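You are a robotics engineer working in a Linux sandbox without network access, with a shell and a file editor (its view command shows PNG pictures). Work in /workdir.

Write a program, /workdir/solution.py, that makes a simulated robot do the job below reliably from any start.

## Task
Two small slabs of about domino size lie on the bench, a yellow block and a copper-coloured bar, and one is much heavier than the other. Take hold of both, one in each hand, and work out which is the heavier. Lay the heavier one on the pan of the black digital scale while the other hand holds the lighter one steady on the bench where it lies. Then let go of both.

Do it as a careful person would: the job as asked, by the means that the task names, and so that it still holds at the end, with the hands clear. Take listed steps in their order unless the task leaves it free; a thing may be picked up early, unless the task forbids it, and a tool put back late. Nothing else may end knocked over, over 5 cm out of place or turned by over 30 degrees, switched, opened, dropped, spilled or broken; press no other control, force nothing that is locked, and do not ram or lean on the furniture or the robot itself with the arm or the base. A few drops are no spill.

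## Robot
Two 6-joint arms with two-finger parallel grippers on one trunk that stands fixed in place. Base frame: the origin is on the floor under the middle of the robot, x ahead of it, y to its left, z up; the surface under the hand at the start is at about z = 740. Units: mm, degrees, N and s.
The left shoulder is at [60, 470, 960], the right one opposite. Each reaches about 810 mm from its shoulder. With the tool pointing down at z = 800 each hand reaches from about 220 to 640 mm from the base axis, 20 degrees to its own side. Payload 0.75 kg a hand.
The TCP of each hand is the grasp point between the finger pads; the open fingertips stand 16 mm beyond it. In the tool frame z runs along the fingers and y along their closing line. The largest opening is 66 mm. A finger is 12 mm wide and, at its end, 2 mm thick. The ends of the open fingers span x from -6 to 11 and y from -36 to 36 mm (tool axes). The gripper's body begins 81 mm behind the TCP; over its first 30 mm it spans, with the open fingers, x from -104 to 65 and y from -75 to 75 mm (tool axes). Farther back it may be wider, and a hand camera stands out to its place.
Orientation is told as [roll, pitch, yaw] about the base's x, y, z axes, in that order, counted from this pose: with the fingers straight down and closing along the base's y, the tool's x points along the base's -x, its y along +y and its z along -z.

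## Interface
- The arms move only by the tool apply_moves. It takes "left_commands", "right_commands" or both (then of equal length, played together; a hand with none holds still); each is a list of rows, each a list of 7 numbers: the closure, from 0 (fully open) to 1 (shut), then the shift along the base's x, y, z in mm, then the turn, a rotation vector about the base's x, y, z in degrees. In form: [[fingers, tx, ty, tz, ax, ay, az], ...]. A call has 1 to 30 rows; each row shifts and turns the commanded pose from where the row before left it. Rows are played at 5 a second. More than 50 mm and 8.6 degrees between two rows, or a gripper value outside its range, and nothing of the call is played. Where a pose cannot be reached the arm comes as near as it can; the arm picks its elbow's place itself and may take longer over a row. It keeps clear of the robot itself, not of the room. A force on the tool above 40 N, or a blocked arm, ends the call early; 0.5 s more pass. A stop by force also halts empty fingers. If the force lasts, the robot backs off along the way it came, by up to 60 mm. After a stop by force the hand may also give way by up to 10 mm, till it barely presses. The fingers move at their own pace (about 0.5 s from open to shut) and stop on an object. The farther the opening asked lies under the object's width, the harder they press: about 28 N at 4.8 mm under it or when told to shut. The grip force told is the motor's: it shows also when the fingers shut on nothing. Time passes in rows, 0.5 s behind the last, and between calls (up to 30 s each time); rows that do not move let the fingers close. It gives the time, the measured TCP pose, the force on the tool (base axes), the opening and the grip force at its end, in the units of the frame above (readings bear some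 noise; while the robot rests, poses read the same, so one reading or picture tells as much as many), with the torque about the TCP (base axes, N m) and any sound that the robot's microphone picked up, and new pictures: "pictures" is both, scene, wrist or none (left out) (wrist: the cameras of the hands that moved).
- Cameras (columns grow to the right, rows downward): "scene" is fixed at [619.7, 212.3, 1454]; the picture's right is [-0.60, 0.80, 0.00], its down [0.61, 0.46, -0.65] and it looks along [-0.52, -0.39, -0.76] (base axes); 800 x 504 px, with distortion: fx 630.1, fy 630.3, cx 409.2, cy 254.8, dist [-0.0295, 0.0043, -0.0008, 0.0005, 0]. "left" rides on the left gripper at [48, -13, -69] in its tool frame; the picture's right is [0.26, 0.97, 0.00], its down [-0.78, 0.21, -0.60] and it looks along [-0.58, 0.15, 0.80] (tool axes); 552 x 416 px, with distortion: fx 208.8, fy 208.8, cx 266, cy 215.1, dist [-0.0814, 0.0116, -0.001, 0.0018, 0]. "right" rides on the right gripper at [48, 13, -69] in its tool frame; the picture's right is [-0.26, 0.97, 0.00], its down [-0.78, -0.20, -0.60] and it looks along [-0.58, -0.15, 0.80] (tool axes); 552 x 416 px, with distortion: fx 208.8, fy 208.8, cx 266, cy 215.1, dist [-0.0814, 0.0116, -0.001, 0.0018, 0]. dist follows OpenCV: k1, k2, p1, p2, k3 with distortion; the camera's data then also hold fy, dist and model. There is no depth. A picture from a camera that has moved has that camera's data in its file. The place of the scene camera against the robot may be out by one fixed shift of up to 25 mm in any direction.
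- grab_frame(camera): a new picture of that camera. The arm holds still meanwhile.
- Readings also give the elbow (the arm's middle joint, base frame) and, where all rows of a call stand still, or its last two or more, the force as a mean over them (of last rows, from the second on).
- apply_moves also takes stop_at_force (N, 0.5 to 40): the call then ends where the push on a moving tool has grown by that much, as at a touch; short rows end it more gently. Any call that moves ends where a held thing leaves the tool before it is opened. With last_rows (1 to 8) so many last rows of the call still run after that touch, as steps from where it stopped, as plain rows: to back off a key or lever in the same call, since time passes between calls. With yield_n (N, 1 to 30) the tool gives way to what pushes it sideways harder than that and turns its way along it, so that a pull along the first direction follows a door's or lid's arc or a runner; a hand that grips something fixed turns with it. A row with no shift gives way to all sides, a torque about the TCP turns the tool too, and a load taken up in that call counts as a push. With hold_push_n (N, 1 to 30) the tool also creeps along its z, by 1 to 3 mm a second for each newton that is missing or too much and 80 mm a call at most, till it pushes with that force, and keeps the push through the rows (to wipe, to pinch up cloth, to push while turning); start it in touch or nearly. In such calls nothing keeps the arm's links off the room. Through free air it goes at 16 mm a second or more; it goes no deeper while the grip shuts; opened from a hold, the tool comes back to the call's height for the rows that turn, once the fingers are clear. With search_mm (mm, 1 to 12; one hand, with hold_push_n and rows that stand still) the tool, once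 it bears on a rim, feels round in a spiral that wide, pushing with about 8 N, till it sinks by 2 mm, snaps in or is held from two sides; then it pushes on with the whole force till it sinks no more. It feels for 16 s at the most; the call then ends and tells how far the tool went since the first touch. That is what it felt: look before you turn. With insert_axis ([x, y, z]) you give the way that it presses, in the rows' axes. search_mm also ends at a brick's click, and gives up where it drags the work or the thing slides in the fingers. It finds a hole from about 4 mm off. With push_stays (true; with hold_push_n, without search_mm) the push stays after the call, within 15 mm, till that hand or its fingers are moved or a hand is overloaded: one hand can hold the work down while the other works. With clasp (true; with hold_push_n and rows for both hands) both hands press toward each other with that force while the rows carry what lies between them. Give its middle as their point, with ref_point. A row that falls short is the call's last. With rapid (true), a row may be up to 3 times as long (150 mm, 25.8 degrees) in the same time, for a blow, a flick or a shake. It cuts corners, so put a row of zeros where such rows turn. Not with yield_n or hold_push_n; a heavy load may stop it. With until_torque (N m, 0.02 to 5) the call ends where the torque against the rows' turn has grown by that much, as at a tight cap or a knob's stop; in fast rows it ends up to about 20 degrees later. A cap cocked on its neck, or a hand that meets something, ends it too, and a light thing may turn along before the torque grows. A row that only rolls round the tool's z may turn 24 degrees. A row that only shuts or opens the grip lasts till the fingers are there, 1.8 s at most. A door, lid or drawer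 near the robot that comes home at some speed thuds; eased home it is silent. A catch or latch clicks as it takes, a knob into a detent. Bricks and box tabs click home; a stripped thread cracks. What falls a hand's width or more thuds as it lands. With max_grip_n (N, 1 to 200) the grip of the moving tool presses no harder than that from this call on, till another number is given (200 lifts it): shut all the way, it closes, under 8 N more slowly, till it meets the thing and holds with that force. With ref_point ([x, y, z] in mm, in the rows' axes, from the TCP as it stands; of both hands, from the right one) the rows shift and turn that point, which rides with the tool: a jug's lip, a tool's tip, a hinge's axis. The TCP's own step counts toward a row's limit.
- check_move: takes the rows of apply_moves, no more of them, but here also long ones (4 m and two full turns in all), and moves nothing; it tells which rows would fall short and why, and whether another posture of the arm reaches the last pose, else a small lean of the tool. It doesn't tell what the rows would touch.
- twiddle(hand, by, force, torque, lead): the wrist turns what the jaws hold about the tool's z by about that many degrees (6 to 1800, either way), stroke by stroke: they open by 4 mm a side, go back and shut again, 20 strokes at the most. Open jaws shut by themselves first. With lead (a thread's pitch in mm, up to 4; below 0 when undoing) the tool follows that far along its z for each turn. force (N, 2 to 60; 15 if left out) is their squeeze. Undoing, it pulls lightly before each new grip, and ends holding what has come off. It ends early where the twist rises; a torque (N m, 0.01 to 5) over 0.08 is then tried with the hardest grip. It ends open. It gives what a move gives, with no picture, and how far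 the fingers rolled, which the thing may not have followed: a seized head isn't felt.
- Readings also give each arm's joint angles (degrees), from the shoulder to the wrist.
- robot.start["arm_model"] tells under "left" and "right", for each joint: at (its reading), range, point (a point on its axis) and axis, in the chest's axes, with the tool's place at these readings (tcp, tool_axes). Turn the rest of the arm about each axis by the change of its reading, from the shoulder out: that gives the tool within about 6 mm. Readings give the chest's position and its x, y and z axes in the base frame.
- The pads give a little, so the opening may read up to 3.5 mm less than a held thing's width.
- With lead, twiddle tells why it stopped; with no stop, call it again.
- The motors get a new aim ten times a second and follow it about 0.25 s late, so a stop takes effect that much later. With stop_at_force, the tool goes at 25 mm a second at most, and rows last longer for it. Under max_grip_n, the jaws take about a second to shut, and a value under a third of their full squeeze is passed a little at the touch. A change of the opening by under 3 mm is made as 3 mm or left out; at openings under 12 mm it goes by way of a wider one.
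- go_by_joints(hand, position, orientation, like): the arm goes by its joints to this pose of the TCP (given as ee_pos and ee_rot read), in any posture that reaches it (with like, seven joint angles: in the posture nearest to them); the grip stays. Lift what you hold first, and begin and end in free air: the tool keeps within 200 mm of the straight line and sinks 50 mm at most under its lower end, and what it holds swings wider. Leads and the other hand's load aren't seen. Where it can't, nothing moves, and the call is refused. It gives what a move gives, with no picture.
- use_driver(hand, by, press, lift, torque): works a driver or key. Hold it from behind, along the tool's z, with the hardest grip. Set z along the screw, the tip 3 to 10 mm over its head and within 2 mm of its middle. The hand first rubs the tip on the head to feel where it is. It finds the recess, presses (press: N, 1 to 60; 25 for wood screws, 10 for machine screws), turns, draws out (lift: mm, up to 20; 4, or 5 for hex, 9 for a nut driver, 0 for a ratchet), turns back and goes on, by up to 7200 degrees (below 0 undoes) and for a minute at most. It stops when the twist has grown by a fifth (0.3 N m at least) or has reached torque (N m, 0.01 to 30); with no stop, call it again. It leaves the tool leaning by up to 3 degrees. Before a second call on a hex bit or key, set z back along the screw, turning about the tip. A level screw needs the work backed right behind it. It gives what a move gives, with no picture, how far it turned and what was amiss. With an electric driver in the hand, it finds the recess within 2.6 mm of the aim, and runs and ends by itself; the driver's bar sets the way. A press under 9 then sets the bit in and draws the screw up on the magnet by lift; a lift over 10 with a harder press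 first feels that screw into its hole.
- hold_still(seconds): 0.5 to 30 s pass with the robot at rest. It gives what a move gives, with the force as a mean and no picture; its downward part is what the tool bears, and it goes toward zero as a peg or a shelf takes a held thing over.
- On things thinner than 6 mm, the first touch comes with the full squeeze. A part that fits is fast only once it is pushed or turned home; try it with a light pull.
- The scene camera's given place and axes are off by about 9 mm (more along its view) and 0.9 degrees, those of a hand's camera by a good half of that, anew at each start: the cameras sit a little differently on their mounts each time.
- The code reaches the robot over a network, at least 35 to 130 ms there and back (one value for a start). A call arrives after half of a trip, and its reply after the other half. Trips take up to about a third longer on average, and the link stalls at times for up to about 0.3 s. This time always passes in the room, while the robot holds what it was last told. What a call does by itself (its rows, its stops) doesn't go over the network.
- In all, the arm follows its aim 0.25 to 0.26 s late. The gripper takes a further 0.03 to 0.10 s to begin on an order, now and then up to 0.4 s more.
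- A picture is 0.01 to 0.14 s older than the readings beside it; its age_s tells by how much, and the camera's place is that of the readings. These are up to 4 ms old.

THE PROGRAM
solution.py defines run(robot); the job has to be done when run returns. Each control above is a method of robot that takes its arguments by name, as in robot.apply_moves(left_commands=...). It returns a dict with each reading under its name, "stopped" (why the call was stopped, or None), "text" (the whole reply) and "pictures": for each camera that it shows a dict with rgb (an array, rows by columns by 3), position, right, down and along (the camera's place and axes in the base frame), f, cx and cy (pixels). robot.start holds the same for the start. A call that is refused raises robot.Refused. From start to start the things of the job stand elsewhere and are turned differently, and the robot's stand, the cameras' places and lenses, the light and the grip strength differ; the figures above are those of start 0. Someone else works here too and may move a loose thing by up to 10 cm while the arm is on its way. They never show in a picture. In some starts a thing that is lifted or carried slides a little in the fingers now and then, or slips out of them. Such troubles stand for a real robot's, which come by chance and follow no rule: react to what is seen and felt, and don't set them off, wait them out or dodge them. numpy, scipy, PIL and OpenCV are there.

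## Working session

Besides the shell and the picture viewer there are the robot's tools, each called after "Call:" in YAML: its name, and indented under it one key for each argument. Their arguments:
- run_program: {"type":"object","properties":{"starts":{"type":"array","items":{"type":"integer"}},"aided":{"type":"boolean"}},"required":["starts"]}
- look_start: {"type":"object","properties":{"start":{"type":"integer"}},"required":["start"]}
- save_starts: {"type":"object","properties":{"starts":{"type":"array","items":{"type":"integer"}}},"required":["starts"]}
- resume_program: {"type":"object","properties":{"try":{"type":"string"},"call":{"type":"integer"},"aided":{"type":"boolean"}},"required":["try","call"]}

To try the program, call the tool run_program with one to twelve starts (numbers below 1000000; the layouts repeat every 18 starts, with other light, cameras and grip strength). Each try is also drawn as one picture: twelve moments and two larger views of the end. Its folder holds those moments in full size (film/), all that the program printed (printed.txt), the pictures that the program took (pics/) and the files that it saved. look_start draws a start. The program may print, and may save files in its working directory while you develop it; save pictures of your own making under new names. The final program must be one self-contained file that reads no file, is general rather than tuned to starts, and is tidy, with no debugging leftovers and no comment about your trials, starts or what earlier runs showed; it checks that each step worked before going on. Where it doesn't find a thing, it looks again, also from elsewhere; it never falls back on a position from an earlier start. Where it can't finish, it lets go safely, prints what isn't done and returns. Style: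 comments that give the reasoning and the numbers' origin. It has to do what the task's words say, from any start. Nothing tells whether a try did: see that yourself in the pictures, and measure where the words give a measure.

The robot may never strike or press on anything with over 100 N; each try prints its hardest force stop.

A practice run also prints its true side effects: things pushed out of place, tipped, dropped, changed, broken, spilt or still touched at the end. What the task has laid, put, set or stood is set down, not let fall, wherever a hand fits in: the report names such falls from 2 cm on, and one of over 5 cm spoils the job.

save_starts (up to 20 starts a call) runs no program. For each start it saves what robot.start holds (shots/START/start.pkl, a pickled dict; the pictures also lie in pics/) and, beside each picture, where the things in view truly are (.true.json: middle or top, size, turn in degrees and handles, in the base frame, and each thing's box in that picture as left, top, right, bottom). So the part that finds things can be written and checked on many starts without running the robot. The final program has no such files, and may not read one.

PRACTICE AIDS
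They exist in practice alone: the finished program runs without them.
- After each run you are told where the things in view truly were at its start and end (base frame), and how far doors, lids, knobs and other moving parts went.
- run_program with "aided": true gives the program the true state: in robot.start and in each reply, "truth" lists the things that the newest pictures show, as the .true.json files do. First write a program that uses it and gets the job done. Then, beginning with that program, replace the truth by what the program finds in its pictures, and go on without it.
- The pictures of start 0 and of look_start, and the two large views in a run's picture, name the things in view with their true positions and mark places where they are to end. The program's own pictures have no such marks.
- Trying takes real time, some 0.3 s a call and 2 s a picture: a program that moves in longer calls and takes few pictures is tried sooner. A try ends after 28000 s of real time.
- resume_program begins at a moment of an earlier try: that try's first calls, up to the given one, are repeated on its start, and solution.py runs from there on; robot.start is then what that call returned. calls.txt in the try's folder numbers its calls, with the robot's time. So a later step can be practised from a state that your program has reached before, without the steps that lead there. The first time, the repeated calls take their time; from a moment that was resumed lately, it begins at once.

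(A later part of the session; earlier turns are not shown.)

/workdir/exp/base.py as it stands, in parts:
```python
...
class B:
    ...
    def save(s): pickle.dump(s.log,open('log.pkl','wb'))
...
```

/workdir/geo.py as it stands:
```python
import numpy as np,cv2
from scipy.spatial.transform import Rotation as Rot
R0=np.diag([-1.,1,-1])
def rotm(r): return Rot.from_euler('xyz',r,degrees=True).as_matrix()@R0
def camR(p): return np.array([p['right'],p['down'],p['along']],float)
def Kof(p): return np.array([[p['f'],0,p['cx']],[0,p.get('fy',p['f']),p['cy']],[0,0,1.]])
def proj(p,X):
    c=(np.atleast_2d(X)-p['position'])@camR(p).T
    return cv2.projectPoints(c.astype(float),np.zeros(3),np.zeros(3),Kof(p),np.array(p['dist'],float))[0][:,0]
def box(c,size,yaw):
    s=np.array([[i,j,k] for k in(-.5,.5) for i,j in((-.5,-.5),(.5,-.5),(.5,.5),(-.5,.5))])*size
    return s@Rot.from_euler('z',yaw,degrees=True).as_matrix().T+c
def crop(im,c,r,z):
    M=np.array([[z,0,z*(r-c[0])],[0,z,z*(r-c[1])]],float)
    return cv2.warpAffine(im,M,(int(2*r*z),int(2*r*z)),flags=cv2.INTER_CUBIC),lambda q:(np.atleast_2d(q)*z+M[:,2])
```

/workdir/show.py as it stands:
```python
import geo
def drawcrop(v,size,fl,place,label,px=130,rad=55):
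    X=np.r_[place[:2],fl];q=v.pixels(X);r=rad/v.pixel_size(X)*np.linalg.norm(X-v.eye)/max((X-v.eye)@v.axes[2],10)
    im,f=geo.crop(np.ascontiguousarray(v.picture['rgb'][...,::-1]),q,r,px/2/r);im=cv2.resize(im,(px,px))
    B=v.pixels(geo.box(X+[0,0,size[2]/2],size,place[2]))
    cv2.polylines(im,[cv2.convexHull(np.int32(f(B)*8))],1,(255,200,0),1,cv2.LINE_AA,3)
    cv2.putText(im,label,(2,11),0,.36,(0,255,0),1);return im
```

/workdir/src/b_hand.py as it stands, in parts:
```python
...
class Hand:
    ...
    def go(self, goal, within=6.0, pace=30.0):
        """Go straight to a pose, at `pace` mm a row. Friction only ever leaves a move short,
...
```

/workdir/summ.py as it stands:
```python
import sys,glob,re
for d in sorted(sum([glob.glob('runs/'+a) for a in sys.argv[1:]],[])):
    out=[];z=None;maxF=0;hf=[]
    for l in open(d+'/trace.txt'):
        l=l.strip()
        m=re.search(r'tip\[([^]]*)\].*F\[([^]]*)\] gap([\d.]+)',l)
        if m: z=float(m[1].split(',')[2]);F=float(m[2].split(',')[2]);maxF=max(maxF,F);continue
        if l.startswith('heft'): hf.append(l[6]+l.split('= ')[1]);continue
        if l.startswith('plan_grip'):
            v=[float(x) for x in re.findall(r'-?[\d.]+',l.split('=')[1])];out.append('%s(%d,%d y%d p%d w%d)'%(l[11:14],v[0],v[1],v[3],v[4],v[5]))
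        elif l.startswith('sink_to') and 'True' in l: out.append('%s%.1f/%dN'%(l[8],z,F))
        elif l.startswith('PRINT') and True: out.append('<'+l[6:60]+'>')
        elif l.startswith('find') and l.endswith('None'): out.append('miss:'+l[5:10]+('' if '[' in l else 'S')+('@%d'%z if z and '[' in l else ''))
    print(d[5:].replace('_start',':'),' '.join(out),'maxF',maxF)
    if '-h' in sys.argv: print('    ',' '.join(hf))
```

```bash
cd /workdir && python summ.py '011*'; cat > tr2.sh <<'E'
#!/bin/sh
# tr2.sh run pattern count : trace after the first match, without the small sinking steps
sed 's/^ *//; s/, 0.0, 0.0, 0.0\]/]/; s/, /,/g; s/d\[0.0,0.0,/dz[/; s/rot\[[^]]*\] //' runs/$1/trace.txt | awk "/$2/{f=1} f" | grep -v "dz\[-1.6\|dz\[-0.8\|dz\[-3.0\|^go(\|grab_frame" | head -$3 | cut -c1-130
E
chmod +x tr2.sh; ./tr2.sh 011_start247 TESTDROP 75
```

```text
011:240 bar(362,-220 y85 p10 w14) R737.9/18N <copper bar: it does not lie between the fingers> bar(407,-182 y-12 p15 w50) R743.3/14N <copper bar: the right hand lost what it held> bar(417,-167 y80 p10 w14) R736.9/12N blo(293,246 y-81 p0 w24) L740.6/16N <hefted: copper bar 0.65 N, yellow block 0.17 N> L742.4/15N <TESTDROP at 17 mm beyond, yaw to scale 63> <copper bar: test drop> <the right hand lost what it held> bar(414,-130 y60 p10 w14) R736.5/12N <copper bar: it does not lie between the fingers> miss:scale@844 bar(412,-129 y61 p10 w14) R736.6/15N R756.2/11N <done: the copper bar lies on the scale> maxF 18.8
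011:241 bar(274,-313 y25 p0 w14) R740.9/19N blo(401,15 y50 p0 w24) L737.8/12N <hefted: copper bar 0.64 N, yellow block 0.12 N> L737.9/11N <TESTDROP at 12 mm beyond, yaw to scale -56> <copper bar: test drop> <the right hand lost what it held> bar(394,-220 y-25 p10 w14) R759.8/12N <copper bar: the right hand lost what it held> bar(394,-221 y65 p5 w50) R750.6/15N <copper bar: the right hand lost what it held> bar(394,-221 y-24 p10 w14) R759.9/11N <copper bar: the right hand lost what it held> bar(394,-221 y65 p5 w50) R753.4/17N <copper bar: the right hand lost what it held> bar(394,-221 y-24 p10 w14) R759.7/14N <copper bar: the right hand lost what it held> <no success with the copper bar in 6 tries> L737.9/12N maxF 19.1
011:242 miss:scaleS miss:scaleS miss:scale@909 bar(292,-215 y53 p5 w14) R741.4/14N miss:block@906 blo(302,182 y-36 p0 w24) L740.0/13N <hefted: copper bar 0.57 N, yellow block 0.28 N> L741.6/13N <TESTDROP at 17 mm beyond, yaw to scale 64> <copper bar: test drop> <the right hand lost what it held> miss:scale@909 bar(428,-148 y12 p15 w14) R744.7/12N R766.2/10N <done: the copper bar lies on the scale> maxF 14.8
011:243 bar(329,-79 y145 p25 w14) miss:bar,v@769 <copper bar: it is no longer seen where it lay> bar(322,17 y-21 p25 w14) R742.0/13N blo(461,224 y45 p0 w24) L739.8/14N <hefted: copper bar 0.70 N, yellow block 0.13 N> L741.2/12N <TESTDROP at 6 mm beyond, yaw to scale 6> <copper bar: test drop> <the right hand lost what it held> bar(344,4 y139 p25 w14) R747.1/12N R764.9/11N <done: the copper bar lies on the scale> maxF 14.6
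011:244 bar(408,-284 y29 p10 w14) R741.5/15N blo(297,121 y15 p0 w24) L741.0/12N <hefted: copper bar 0.56 N, yellow block 0.20 N> L741.4/11N <TESTDROP at -11 mm beyond, yaw to scale 53> <copper bar: test drop> <the right hand lost what it held> bar(412,-112 y51 p10 w14) R757.3/15N miss:scale@758 R757.7/11N <done: the copper bar lies on the scale> maxF 15.9
011:245 bar(325,-132 y37 p15 w14) R743.0/17N blo(479,275 y-80 p5 w24) L741.0/13N <hefted: copper bar 0.69 N, yellow block 0.28 N> L742.1/12N <TESTDROP at 12 mm beyond, yaw to scale 57> <copper bar: test drop> <the right hand lost what it held> bar(378,-52 y107 p20 w50) R761.1/13N <copper bar: it does not lie between the fingers> bar(375,-58 y17 p20 w14) R749.8/13N <copper bar: the right hand lost what it held> bar(379,-54 y107 p20 w50) R760.2/11N <copper bar: it does not lie between the fingers> bar(374,-57 y18 p20 w14) R751.5/12N <copper bar: the right hand lost what it held> bar(379,-54 y107 p20 w50) R760.9/13N <copper bar: it does not lie between the fingers> <no success with the copper bar in 6 tries> L742.0/12N maxF 17.8
011:246 bar(285,-247 y79 p0 w14) R740.1/23N <copper bar: it does not lie between the fingers> bar(240,-311 y166 p25 w50) R740.7/16N blo(370,56 y75 p0 w24) L741.4/11N <hefted: copper bar 0.56 N, yellow block 0.23 N> L743.0/11N <TESTDROP at -9 mm beyond, yaw to scale 76> <copper bar: test drop> <the right hand lost what it held> bar(426,-172 y-15 p20 w14) R761.6/13N miss:scale@762 miss:scale@775 R759.5/13N <done: the copper bar lies on the scale> maxF 23.6
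011:247 bar(471,-173 y-77 p15 w14) R741.5/12N blo(440,239 y-39 p5 w24) L740.7/12N <hefted: copper bar 0.69 N, yellow block 0.14 N> L741.6/11N miss:scale@741 <TESTDROP at 18 mm beyond, yaw to scale 51> <copper bar: test drop> <the right hand lost what it held> bar(448,-86 y3 p35 w14) R744.7/23N miss:scale@747 <copper bar: the pan is not felt under it> miss:bar,v@918 miss:bar,vS miss:bar,v@927 miss:bar,v@919 miss:bar,v@914 miss:bar,v@913 miss:bar,v@922 miss:bar,v@921 miss:bar,v@920 miss:bar,v@913 miss:bar,v@919 miss:bar,v@930 miss:bar,v@932 miss:bar,v@916 miss:bar,v@916 miss:bar,v@919 miss:bar,v@913 miss:bar,v@907 miss:bar,v@926 miss:bar,v@916 miss:bar,v@923 miss:bar,v@915 miss:bar,v@915 miss:bar,v@918 miss:bar,v@923 miss:bar,v@920 miss:bar,v@915 <the copper bar was not found> L741.3/13N maxF 23.6
PRINT TESTDROP at 18 mm beyond,yaw to scale 51
#218 t223.0 r n3 g0.71 dz[0.0] -> tip[460.5,-91.2,785.7] F[-11.9,-10.8,2.2] gap18.9 
PRINT copper bar: test drop
PRINT the right hand lost what it held
#220 t225.8 r n4 g1.00 dz[100.0] -> tip[457.6,-92.5,862.1] F[-1.8,-2.1,-8.4] gap0.0 
#221 t226.6 r n1 g1.00 dz[23.0] -> tip[458.5,-91.8,884.7] F[-2.1,-1.7,-7.8] gap0.0 
#222 t228.2 r n3 g0.00 dz[0.0] -> tip[459.0,-91.6,886.3] F[2.8,2.1,-5.7] gap65.9 
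#223 t229.9 r n5 g0.00 d[-117.8,82.6,31.7,-0.6,-1.5,8.2] -> tip[343.3,-8.7,916.1] F[-1.8,-2.8,-9.6] gap65.9 
find(scale,v,[354.1,11.8,-0.6],170) = [355.0,14.4,-0.7]
search(,scale,R) = True
#225 t231.3 r n3 g0.00 d[13.5,26.1,-68.1] -> tip[357.0,16.7,869.0] F[-9.7,-18.6,-0.3] gap65.9 
#226 t232.2 r n1 g0.00 d[-0.2,0.7,-21.0] -> tip[359.1,22.3,854.1] F[3.9,4.1,6.3] gap65.9 
find(scale,v,[355.0,14.4,-0.7],45.00) = [354.2,-12.1,177.3]
#228 t233.2 r n1 g0.00 dz[23.9] -> tip[356.2,16.9,856.1] F[-4.6,-9.0,-5.3] gap65.9 
#229 t234.1 r n1 g0.00 dz[21.9] -> tip[356.1,16.1,869.8] F[-1.3,-2.6,-8.2] gap65.9 
#230 t234.9 r n1 g0.00 dz[8.2] -> tip[356.3,16.6,878.4] F[-0.7,-3.5,-9.3] gap65.9 
#231 t236.9 r n7 g0.00 d[-8.4,-144.3,19.5,15.2,-17.9,-39.9] -> tip[357.6,-120.0,918.0] F[9.0,13.4,-2.7] gap65.9 
#232 t237.8 r n1 g0.00 d[-2.6,-6.5,-17.8,0.3,2.0,-0.2] -> tip[354.0,-126.3,906.3] F[4.6,10.9,-0.9] gap65.9 
find(bar,v,[460.5,-91.2,50.1],170) = [448.1,-86.5,3.3]
search(,bar,R) = True
find(scale,v,[354.2,-12.1,177.3],100) = [332.7,15.4,0.0]
plan_grip(,bar) = ([448.1,-86.5,740.0,3.3,35.0],14.00)
#235 t240.0 r n5 g0.00 d[95.2,42.1,-65.5,-1.2,5.8,-15.3] -> tip[444.1,-90.0,841.1] F[-9.4,-13.7,1.2] gap65.9 
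find(bar,v,[448.1,-86.5,3.3],45.00) = [452.7,-90.1,1.9]
#237 t241.3 r n2 g0.00 d[8.6,-0.1,-46.1] -> tip[452.1,-92.2,794.9] F[-10.9,-12.7,5.4] gap65.9 
find(bar,v,[452.7,-90.1,1.9],45.00) = [452.2,-92.8,3.5]
#239 t242.3 r n1 g0.00 d[0.1,-0.6,-24.9] -> tip[453.7,-92.1,771.7] F[-6.8,-8.1,5.1] gap65.9 
find(bar,v,[452.2,-92.8,3.5],45.00) = [451.9,-93.8,4.1]
#241 t244.0 r n3 g0.48 dz[0.0] -> tip[453.8,-92.0,770.5] F[-10.5,-12.3,4.5] gap34.0 
#242 t244.8 r n1 g0.48 d[-2.0,-1.8,-0.5] -> tip[454.4,-91.8,770.8] F[2.9,5.3,1.7] gap34.0 
#243 t245.6 r n1 g0.48 d[-2.5,-2.0,-0.8] -> tip[452.0,-95.2,766.8] F[5.2,7.8,0.0] gap34.0 
#244 t246.4 r n1 g0.48 d[-0.2,1.5,3.2] -> tip[451.0,-95.6,766.1] F[-0.1,-0.3,-1.6] gap34.0 
#245 t247.3 r n1 g0.48 d[0.9,1.8,3.9] -> tip[449.4,-96.5,765.5] F[-3.6,-5.9,-2.7] gap34.0 
#246 t248.1 r n1 g0.48 d[2.5,2.7,4.5] -> tip[450.8,-94.1,769.4] F[-5.8,-8.8,-2.9] gap34.0 
#247 t249.2 r n2 g0.48 d[1.0,0.4,-14.4] -> tip[453.1,-91.3,766.3] F[-9.5,-12.6,5.6] gap34.0 
#248 t250.2 r n2 g0.48 d[-1.2,-2.5,-11.3] -> tip[455.2,-88.6,763.5] F[-4.9,-5.0,10.3] gap33.5 
#249 t251.2 r n2 g0.48 d[-3.3,-5.2,-8.5] -> tip[455.4,-87.7,762.6] F[1.9,7.0,15.1] gap33.2 
#250 t252.2 r n2 g0.48 d[-3.1,-5.8,-7.4,-1.7,1.6,1.0] -> tip[455.8,-89.0,762.0] F[4.6,7.7,12.5] gap34.6 
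#251 t253.3 r n2 g0.48 d[-4.0,-4.7,-7.0] -> tip[454.1,-95.4,755.7] F[9.3,9.4,11.5] gap34.0 
sink_to(R,730.00) = (True,11.20)
#259 t259.9 r n1 g0.48 dz[10.0] -> tip[452.2,-101.9,744.9] F[7.5,5.8,7.7] gap33.8 
#260 t260.8 r n1 g0.48 dz[9.7] -> tip[450.9,-103.4,745.5] F[11.8,10.4,-0.8] gap34.3 
#261 t261.6 r n1 g0.48 dz[9.2] -> tip[446.9,-106.2,745.6] F[11.9,12.2,-4.0] gap34.3 
#262 t262.4 r n1 g0.48 dz[9.1] -> tip[441.8,-108.9,746.2] F[9.4,11.6,-8.6] gap34.0 
#263 t263.2 r n1 g0.48 dz[8.5] -> tip[441.1,-109.8,751.6] F[9.6,12.4,-9.2] gap34.0 
#264 t264.1 r n1 g0.48 dz[3.0] -> tip[440.9,-109.6,755.2] F[9.7,12.5,-10.1] gap34.0 
sink_to(R,746.67) = (False,25.60)
find(bar,v,[451.9,-93.8,4.1],45.00) = [452.0,-98.7,8.9]
#279 t276.5 r n3 g1.00 dz[0.0] -> tip[443.2,-106.8,747.2] F[-3.9,-5.4,6.0] gap13.0 
take(,bar) = None
find(scale,v,[332.7,15.4,0.0],120) = None
follow_scale() = False
#281 t277.8 r n2 g1.00 dz[32.5] -> tip[440.2,-110.1,761.0] F[7.3,8.5,-10.0] gap13.0 
#282 t278.6 r n1 g1.00 dz[18.7] -> tip[440.2,-110.2,779.2] F[6.7,8.3,-9.3] gap13.0 
#283 t279.5 r n1 g1.00 dz[-8.6] -> tip[441.6,-108.9,780.6] F[4.8,6.9,-3.0] gap13.0 
#284 t280.9 r n4 g1.00 d[-43.8,-1.2,-0.9,2.1,0.3,25.8] -> tip[396.3,-105.8,774.4] F[8.3,11.8,-9.7] gap13.0 
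#285 t281.7 r n1 g1.00 dz[3.0] -> tip[395.8,-106.0,777.5] F[8.2,11.9,-10.7] gap13.0 
#286 t283.5 r n4 g1.00 d[-42.0,-0.7,2.1,-0.2,-0.9,24.4] -> tip[352.1,-103.9,781.9] F[7.2,10.9,-10.4] gap13.0 
#287 t284.9 r n4 g1.00 d[-42.3,0.2,-2.3,0.2,-0.3,23.9] -> tip[307.9,-102.7,780.5] F[8.4,11.7,-8.6] gap13.0 
#288 t286.4 r n4 g1.00 d[-42.6,2.4,-0.8,-0.6,-1.2,25.3] -> tip[261.5,-103.2,783.7] F[-6.7,-7.5,-2.1] gap13.0 
#289 t288.0 r n4 g1.00 d[-41.2,5.9,-4.0,-0.2,-0.8,24.6] -> tip[220.5,-97.1,786.6] F[-8.3,-10.5,3.7] gap13.0 
#290 t289.2 r n3 g1.00 d[0.6,30.4,-6.9] -> tip[219.8,-68.0,780.2] F[-8.1,-11.7,4.4] gap13.0 
#291 t290.5 r n3 g1.00 d[1.9,31.7,-0.5] -> tip[223.4,-36.3,778.7] F[-8.6,-12.4,2.9] gap13.0 
#292 t291.7 r n3 g1.00 d[-1.0,30.3,1.0] -> tip[223.1,-6.2,778.4] F[-8.3,-12.9,4.6] gap13.0 
find(scale,v,[332.7,15.4,0.0],120) = [332.7,16.8,-1.5]
follow_scale() = False
sink_to(R,751.00) = (False,28.75)
PRINT copper bar: the pan is not felt under it
#324 t317.8 r n1 g1.00 dz[-1.4] -> tip[221.1,-5.5,729.1] F[-5.6,-10.1,6.0] gap13.0 
sink_to(R,730.00) = (False,20.55)
#325 t318.6 r n1 g1.00 dz[2.0] -> tip[221.2,-5.4,729.1] F[-2.0,-3.0,2.7] gap13.0 
#326 t319.4 r n1 g1.00 dz[2.0] -> tip[221.3,-5.4,729.0] F[-2.6,-2.4,0.7] gap13.0 
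#327 t320.3 r n1 g1.00 dz[2.0] -> tip[221.4,-5.8,728.8] F[-0.2,-0.6,-1.5] gap13.0 
ease_off(R,0.50) = None
#328 t321.7 r n3 g0.50 dz[0.0] -> tip[221.3,-5.7,728.9] F[2.1,5.3,-2.4] gap32.9 
```

View /workdir/runs/011_start247/film.png

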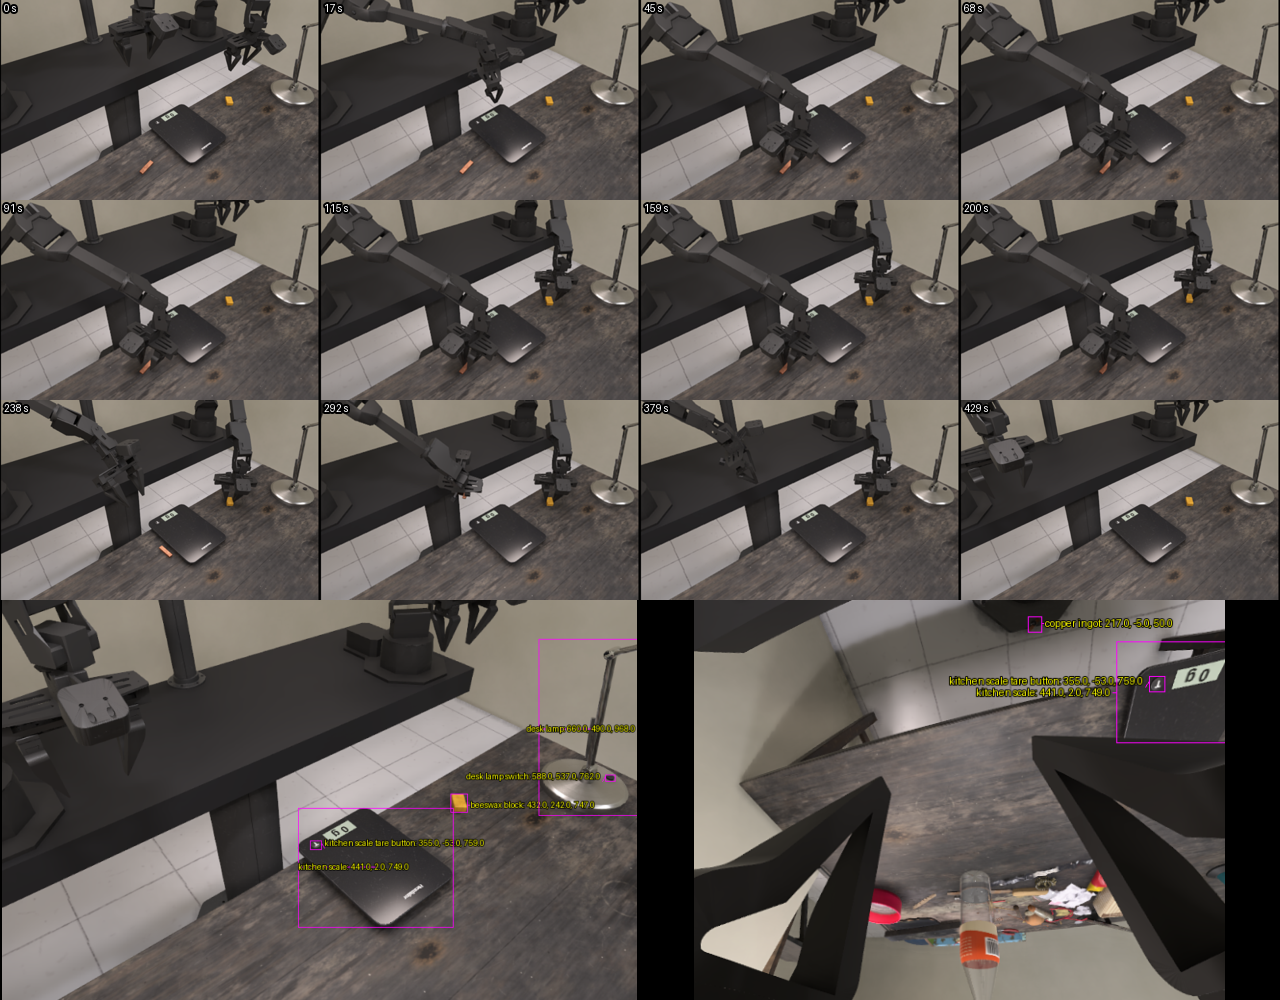

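```bash
cd /workdir && ls runs/011_start247/pics | tr '\n' ' ' | cut -c1-900; grep -n "grab_frame" runs/011_start247/trace.txt | sed -n 14,22p; cat data.py; cat t_vis4.py | head -60
```

```text
000_left.json 000_left.png 000_right.json 000_right.png 000_scene.json 000_scene.png 008_left.json 008_left.png 012_right.json 012_right.png 013_scene.json 013_scene.png 015_right.json 015_right.png 018_right.json 018_right.png 025_right.json 025_right.png 026_scene.json 026_scene.png 030_right.json 030_right.png 032_right.json 032_right.png 034_right.json 034_right.png 087_right.json 087_right.png 122_right.json 122_right.png 125_left.json 125_left.png 127_left.json 127_left.png 131_left.json 131_left.png 133_left.json 133_left.png 167_left.json 167_left.png 191_left.json 191_left.png 234_scene.json 234_scene.png 255_right.json 255_right.png 259_right.json 259_right.png 265_right.json 265_right.png 266_scene.json 266_scene.png 268_right.json 268_right.png 270_right.json 270_right.png 272_right.json 272_right.png 312_right.json 312_right.png 314_scene.json 314_scene.png 328_scene.json 32
148:      #109 t107.2 grab_frame {'camera': 'left'}
153:      #112 t109.3 grab_frame {'camera': 'left'}
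157:      #114 t110.3 grab_frame {'camera': 'left'}
192:      #144 t135.5 grab_frame {'camera': 'left'}
220:      #165 t161.9 grab_frame {'camera': 'left'}
272:      #204 t207.1 grab_frame {'camera': 'scene'}
304:      #224 t229.9 grab_frame {'camera': 'right'}
310:      #227 t232.2 grab_frame {'camera': 'right'}
318:      #233 t237.8 grab_frame {'camera': 'right'}
import pickle,glob,json,numpy as np
from truth import truth
def starts():
    for d in sorted(glob.glob('shots/*'),key=lambda x:int(x.split('/')[1])):
        s=int(d.split('/')[1]); yield 's%d'%s,pickle.load(open(d+'/start.pkl','rb')),truth(s)
def runs(pat='runs/00[234]_*'):
    for d in sorted(glob.glob(pat)):
        T={}
        for i,(t,r) in enumerate(pickle.load(open(d+'/log.pkl','rb'))):
            for x in r.get('truth',[]): T[x['name']]=x
            if r['pictures']: yield d[5:].replace('start','')+':'+str(i),r,dict(T)
import sys,time
exec(open('src/a_vision.py').read().replace('score > 0.45','score > 0.35'))
from data import *
from mont import *
from geo import rotm
from collections import Counter
exec(open('show.py').read())
np.set_printoptions(precision=1,suppress=True,linewidth=200)
def shot(r,h,shift=np.zeros(3)):
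    R=rotm(r[h+'_ee_rot']);return View(r['pictures'][h],R@shift),np.array(r[h+'_ee_pos']),R,r[h+'_finger_gap']
C=Counter();ims=[];miss=[]
for n,r,T in starts():
    for c in('scene','left','right'):
        if c=='scene': v=View(r['pictures'][c])
        else:
            m=mount_error([shot(r,c)]);v,tcp,R,gap=shot(r,c,m)
            for s in(-1,1): v.hide(tcp+finger_corners(gap,s,1.6)@R.T)
        for name,th in(('beeswax block',Slab('b',BLOCK_SIZE,View.yellow)),('copper ingot',Slab('c',BAR_SIZE,View.copper)),('kitchen scale pan',Scale())):
            if name not in T: continue
            X=np.array(T[name].get('centre') or T[name]['top'],float);size=getattr(th,'size',DISPLAY_SIZE);yaw=T[name]['yaw']
            if 'pan' in name: X[0]-=104;yaw=0
            p=th.find(v)
            vis=not np.isnan(v.sample(v.masked(v.green),X+grid([-20,20],[-20,20],[0]))).any()
            k='none' if p is None else 'ok' if np.linalg.norm(p[:2]-X[:2])<68 and ('pan' not in name or abs(p[2])<20) else 'FALSE'
            C[name[:6],c=='scene',vis,k]+=1
            if k=='FALSE': ims.append(drawcrop(v,size,th.floor,p,'%s %s %s'%(n,c[0],name[:4])));print(n,c,name,p)
            if k=='none' and vis: miss.append(drawcrop(v,size,th.floor,np.r_[X[:2],yaw],'%s %s %s'%(n,c[0],name[:4]),rad=90))
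for k in sorted(C): print(k,C[k])
mont(ims+miss,12,'view/a.png')
```

```bash
cd /workdir && cat runs/011_start247/pics/259_right.json | head -c 900; python - <<'E'
from PIL import Image
a=Image.open('/workdir/runs/011_start247/pics/255_right.png');b=Image.open('/workdir/runs/011_start247/pics/259_right.png')
o=Image.new('RGB',(1104,416));o.paste(a,(0,0));o.paste(b,(552,0));o.save('/workdir/view/a.png')
E
```

```text
{"position": [311.5, -30.5, 920.1], "right": [-0.6987, 0.7119, 0.0707], "down": [0.4504, 0.3609, 0.8166], "along": [0.5558, 0.6025, -0.5728], "f": 208.8, "cx": 266.0, "cy": 215.1, "fy": 208.8, "dist": [-0.0814, 0.0116, -0.001, 0.0018, 0], "model": "radial", "age_s": 0.039}
```

View /workdir/view/a.png

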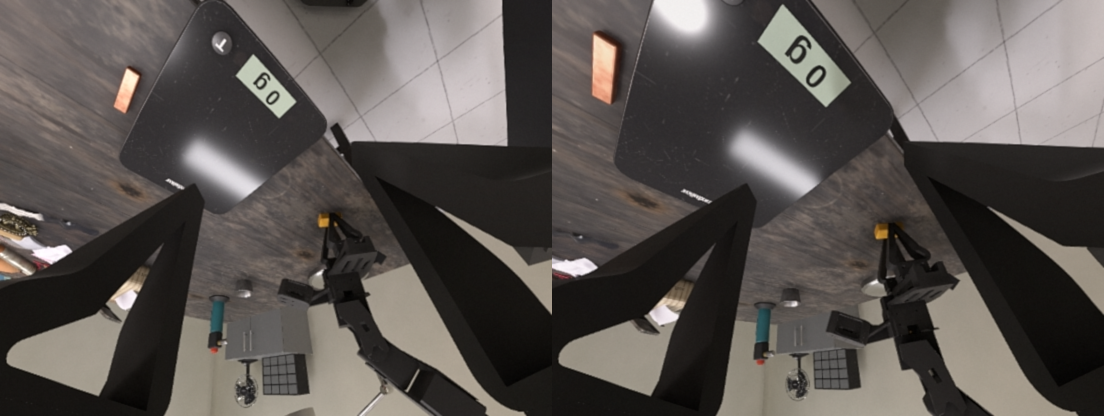

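```bash
cd /workdir && ./tr2.sh 011_start240 TESTDROP 60 | tail -34; echo; ./tr2.sh 011_start241 TESTDROP 48 | tail -26
```

```text
#339 t306.6 r n1 g0.00 d[-3.9,4.0,-29.1] -> tip[412.2,-120.4,788.6] F[3.2,2.6,5.5] gap65.9 
find(bar,v,[412.3,-120.4,58.4],45.00) = [411.1,-117.1,61.9]
#341 t308.1 r n3 g0.48 dz[0.0] -> tip[411.4,-119.6,786.8] F[1.9,0.4,4.4] gap33.9 
#342 t308.9 r n1 g0.48 d[-0.2,2.6,1.2,-0.2,0.1,4.3] -> tip[409.0,-118.9,785.0] F[-11.0,-10.2,2.7] gap33.9 
#343 t309.6 r n1 g0.48 d[2.1,1.8,3.0] -> tip[410.7,-117.1,787.2] F[-11.4,-9.6,1.8] gap33.9 
#344 t310.6 r n2 g0.48 d[0.4,0.0,-14.2] -> tip[411.1,-117.3,774.9] F[-6.2,-3.7,5.0] gap33.9 
sink_to(R,730.00) = (True,43.20)
#372 t331.9 r n1 g0.48 dz[10.0] -> tip[413.1,-117.0,736.3] F[1.6,3.5,-0.2] gap33.9 
#373 t332.6 r n1 g0.48 dz[10.2] -> tip[409.4,-119.9,736.5] F[3.8,2.9,-6.6] gap33.9 
#374 t333.4 r n1 g0.48 dz[10.0] -> tip[408.1,-121.1,743.1] F[10.0,9.2,-9.2] gap33.9 
#375 t334.1 r n1 g0.48 dz[3.4] -> tip[407.6,-121.5,746.2] F[8.3,8.4,-8.9] gap33.9 
sink_to(R,738.47) = (False,26.40)
find(bar,v,[411.1,-117.1,61.9],45.00) = [417.0,-101.1,60.4]
PRINT copper bar: it does not lie between the fingers
#390 t344.8 r n1 g0.48 dz[2.0] -> tip[412.1,-117.2,738.5] F[-2.6,-3.3,3.2] gap33.9 
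#391 t345.6 r n1 g0.48 dz[2.0] -> tip[412.0,-117.2,738.4] F[-2.4,-2.7,1.1] gap33.9 
#392 t346.3 r n1 g0.48 dz[2.0] -> tip[411.3,-117.9,738.3] F[-0.3,-0.9,-1.3] gap33.9 
ease_off(R,0.50) = None
#393 t347.2 r n2 g0.48 dz[30.0] -> tip[405.8,-122.2,754.2] F[-1.3,-0.3,-8.8] gap33.9 
#394 t348.0 r n1 g0.48 dz[14.1] -> tip[406.3,-121.5,767.4] F[-1.9,-0.3,-8.9] gap33.9 
release(,R) = None
#395 t349.4 r n4 g0.48 dz[100.0] -> tip[410.3,-119.9,867.4] F[0.4,1.0,-7.7] gap33.9 
#396 t350.7 r n3 g0.00 dz[0.0] -> tip[411.1,-119.5,868.8] F[-0.2,1.0,-8.5] gap65.9 
#397 t351.4 r n1 g0.00 dz[9.2] -> tip[410.9,-119.5,876.7] F[0.5,1.1,-9.0] gap65.9 
#398 t353.2 r n6 g0.00 d[-131.9,67.9,41.2,7.0,-4.5,-0.2] -> tip[285.4,-46.0,923.7] F[8.4,15.3,0.5] gap65.9 
find(scale,v,[291.6,-28.1,6.1],170) = [295.1,-32.4,4.4]
search(,scale,R) = True
#400 t354.5 r n3 g0.00 d[11.4,16.7,-75.7] -> tip[293.4,-27.3,867.4] F[0.3,2.1,5.9] gap65.9 
#401 t355.3 r n1 g0.00 d[3.9,-1.6,-19.4,-1.6,1.8,-0.4] -> tip[296.5,-32.6,844.2] F[-7.2,-12.9,0.1] gap65.9 
find(scale,v,[295.1,-32.4,4.4],45.00) = None
#403 t357.7 r n8 g0.00 d[-21.2,-2.6,3.1,7.2,-9.3,-49.9] -> tip[280.7,-36.2,847.7] F[-2.5,-14.2,0.4] gap65.9 
find(scale,v,[295.1,-32.4,4.4],45.00) = [304.4,-20.2,5.9]
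#405 t358.8 r n2 g0.00 dz[30.3] -> tip[280.1,-40.2,860.8] F[0.5,-0.4,-8.8] gap65.9 
#406 t359.6 r n1 g0.00 dz[17.2] -> tip[279.7,-39.8,877.1] F[0.8,0.3,-8.3] gap65.9 

find(bar,v,[394.1,-220.9,154.8],45.00) = [393.1,-220.3,155.6]
#204 t206.7 r n2 g0.00 d[1.1,6.1,-52.2] -> tip[396.4,-218.4,818.2] F[3.6,2.3,5.9] gap65.5 
#205 t207.4 r n1 g0.00 d[-3.3,-1.8,-5.2] -> tip[393.8,-220.5,812.0] F[4.2,3.3,6.5] gap65.5 
find(bar,v,[393.1,-220.3,155.6],45.00) = [393.9,-224.4,156.9]
#207 t208.4 r n1 g0.00 d[0.4,-4.0,-24.0,0.7,1.2,2.8] -> tip[392.9,-223.1,789.0] F[2.3,3.2,5.2] gap65.5 
find(bar,v,[393.9,-224.4,156.9],45.00) = [394.7,-225.2,155.3]
#209 t210.1 r n3 g0.48 dz[0.0] -> tip[392.1,-223.1,787.8] F[2.5,3.8,5.5] gap33.6 
#210 t210.9 r n1 g0.48 d[2.6,-2.1,0.2,-0.1,0.1,-2.2] -> tip[391.2,-227.5,785.1] F[-11.7,-8.5,3.0] gap33.6 
#211 t211.6 r n1 g0.48 d[3.4,2.3,2.9] -> tip[394.2,-225.9,787.3] F[-11.1,-9.0,2.1] gap33.6 
#212 t212.6 r n2 g0.48 d[0.5,0.7,-14.3] -> tip[394.6,-224.9,774.7] F[-6.1,-3.8,5.4] gap33.6 
sink_to(R,730.00) = (True,20.80)
#226 t223.6 r n1 g0.48 dz[10.0] -> tip[397.3,-223.3,760.0] F[-2.4,-2.0,0.0] gap34.0 
#227 t224.4 r n1 g0.48 dz[9.8] -> tip[393.1,-226.9,760.7] F[0.9,1.1,-8.8] gap33.8 
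#228 t225.2 r n1 g0.48 dz[9.1] -> tip[391.5,-228.4,767.3] F[-1.4,-1.5,-9.2] gap33.6 
#229 t226.0 r n1 g0.48 dz[3.0] -> tip[391.3,-228.5,769.9] F[-2.3,-2.4,-9.4] gap33.6 
#243 t236.9 r n1 g0.48 dz[-0.9] -> tip[397.4,-223.0,761.3] F[-0.8,-1.1,5.3] gap33.6 
sink_to(R,761.77) = (False,25.90)
find(bar,v,[394.7,-225.2,155.3],45.00) = [391.5,-221.5,154.9]
#245 t238.4 r n3 g1.00 dz[0.0] -> tip[397.8,-222.9,761.0] F[-0.2,-0.6,4.8] gap0.0 
PRINT copper bar: the right hand lost what it held
#246 t239.2 r n1 g1.00 dz[2.0] -> tip[397.7,-223.0,760.9] F[-1.7,-1.6,2.4] gap0.0 
#247 t240.0 r n1 g1.00 dz[2.0] -> tip[397.6,-223.2,760.8] F[-1.1,-1.1,-0.3] gap0.0 
ease_off(R,0.50) = None
#248 t241.4 r n3 g0.70 dz[0.0] -> tip[397.0,-223.9,760.8] F[1.3,-0.3,-0.6] gap19.9 
#249 t242.3 r n2 g0.70 dz[30.0] -> tip[391.9,-228.9,778.1] F[-3.1,-2.2,-9.3] gap19.9 
#250 t243.1 r n1 g0.70 dz[12.7] -> tip[391.8,-228.9,790.9] F[-2.3,-3.1,-9.1] gap19.9 
```

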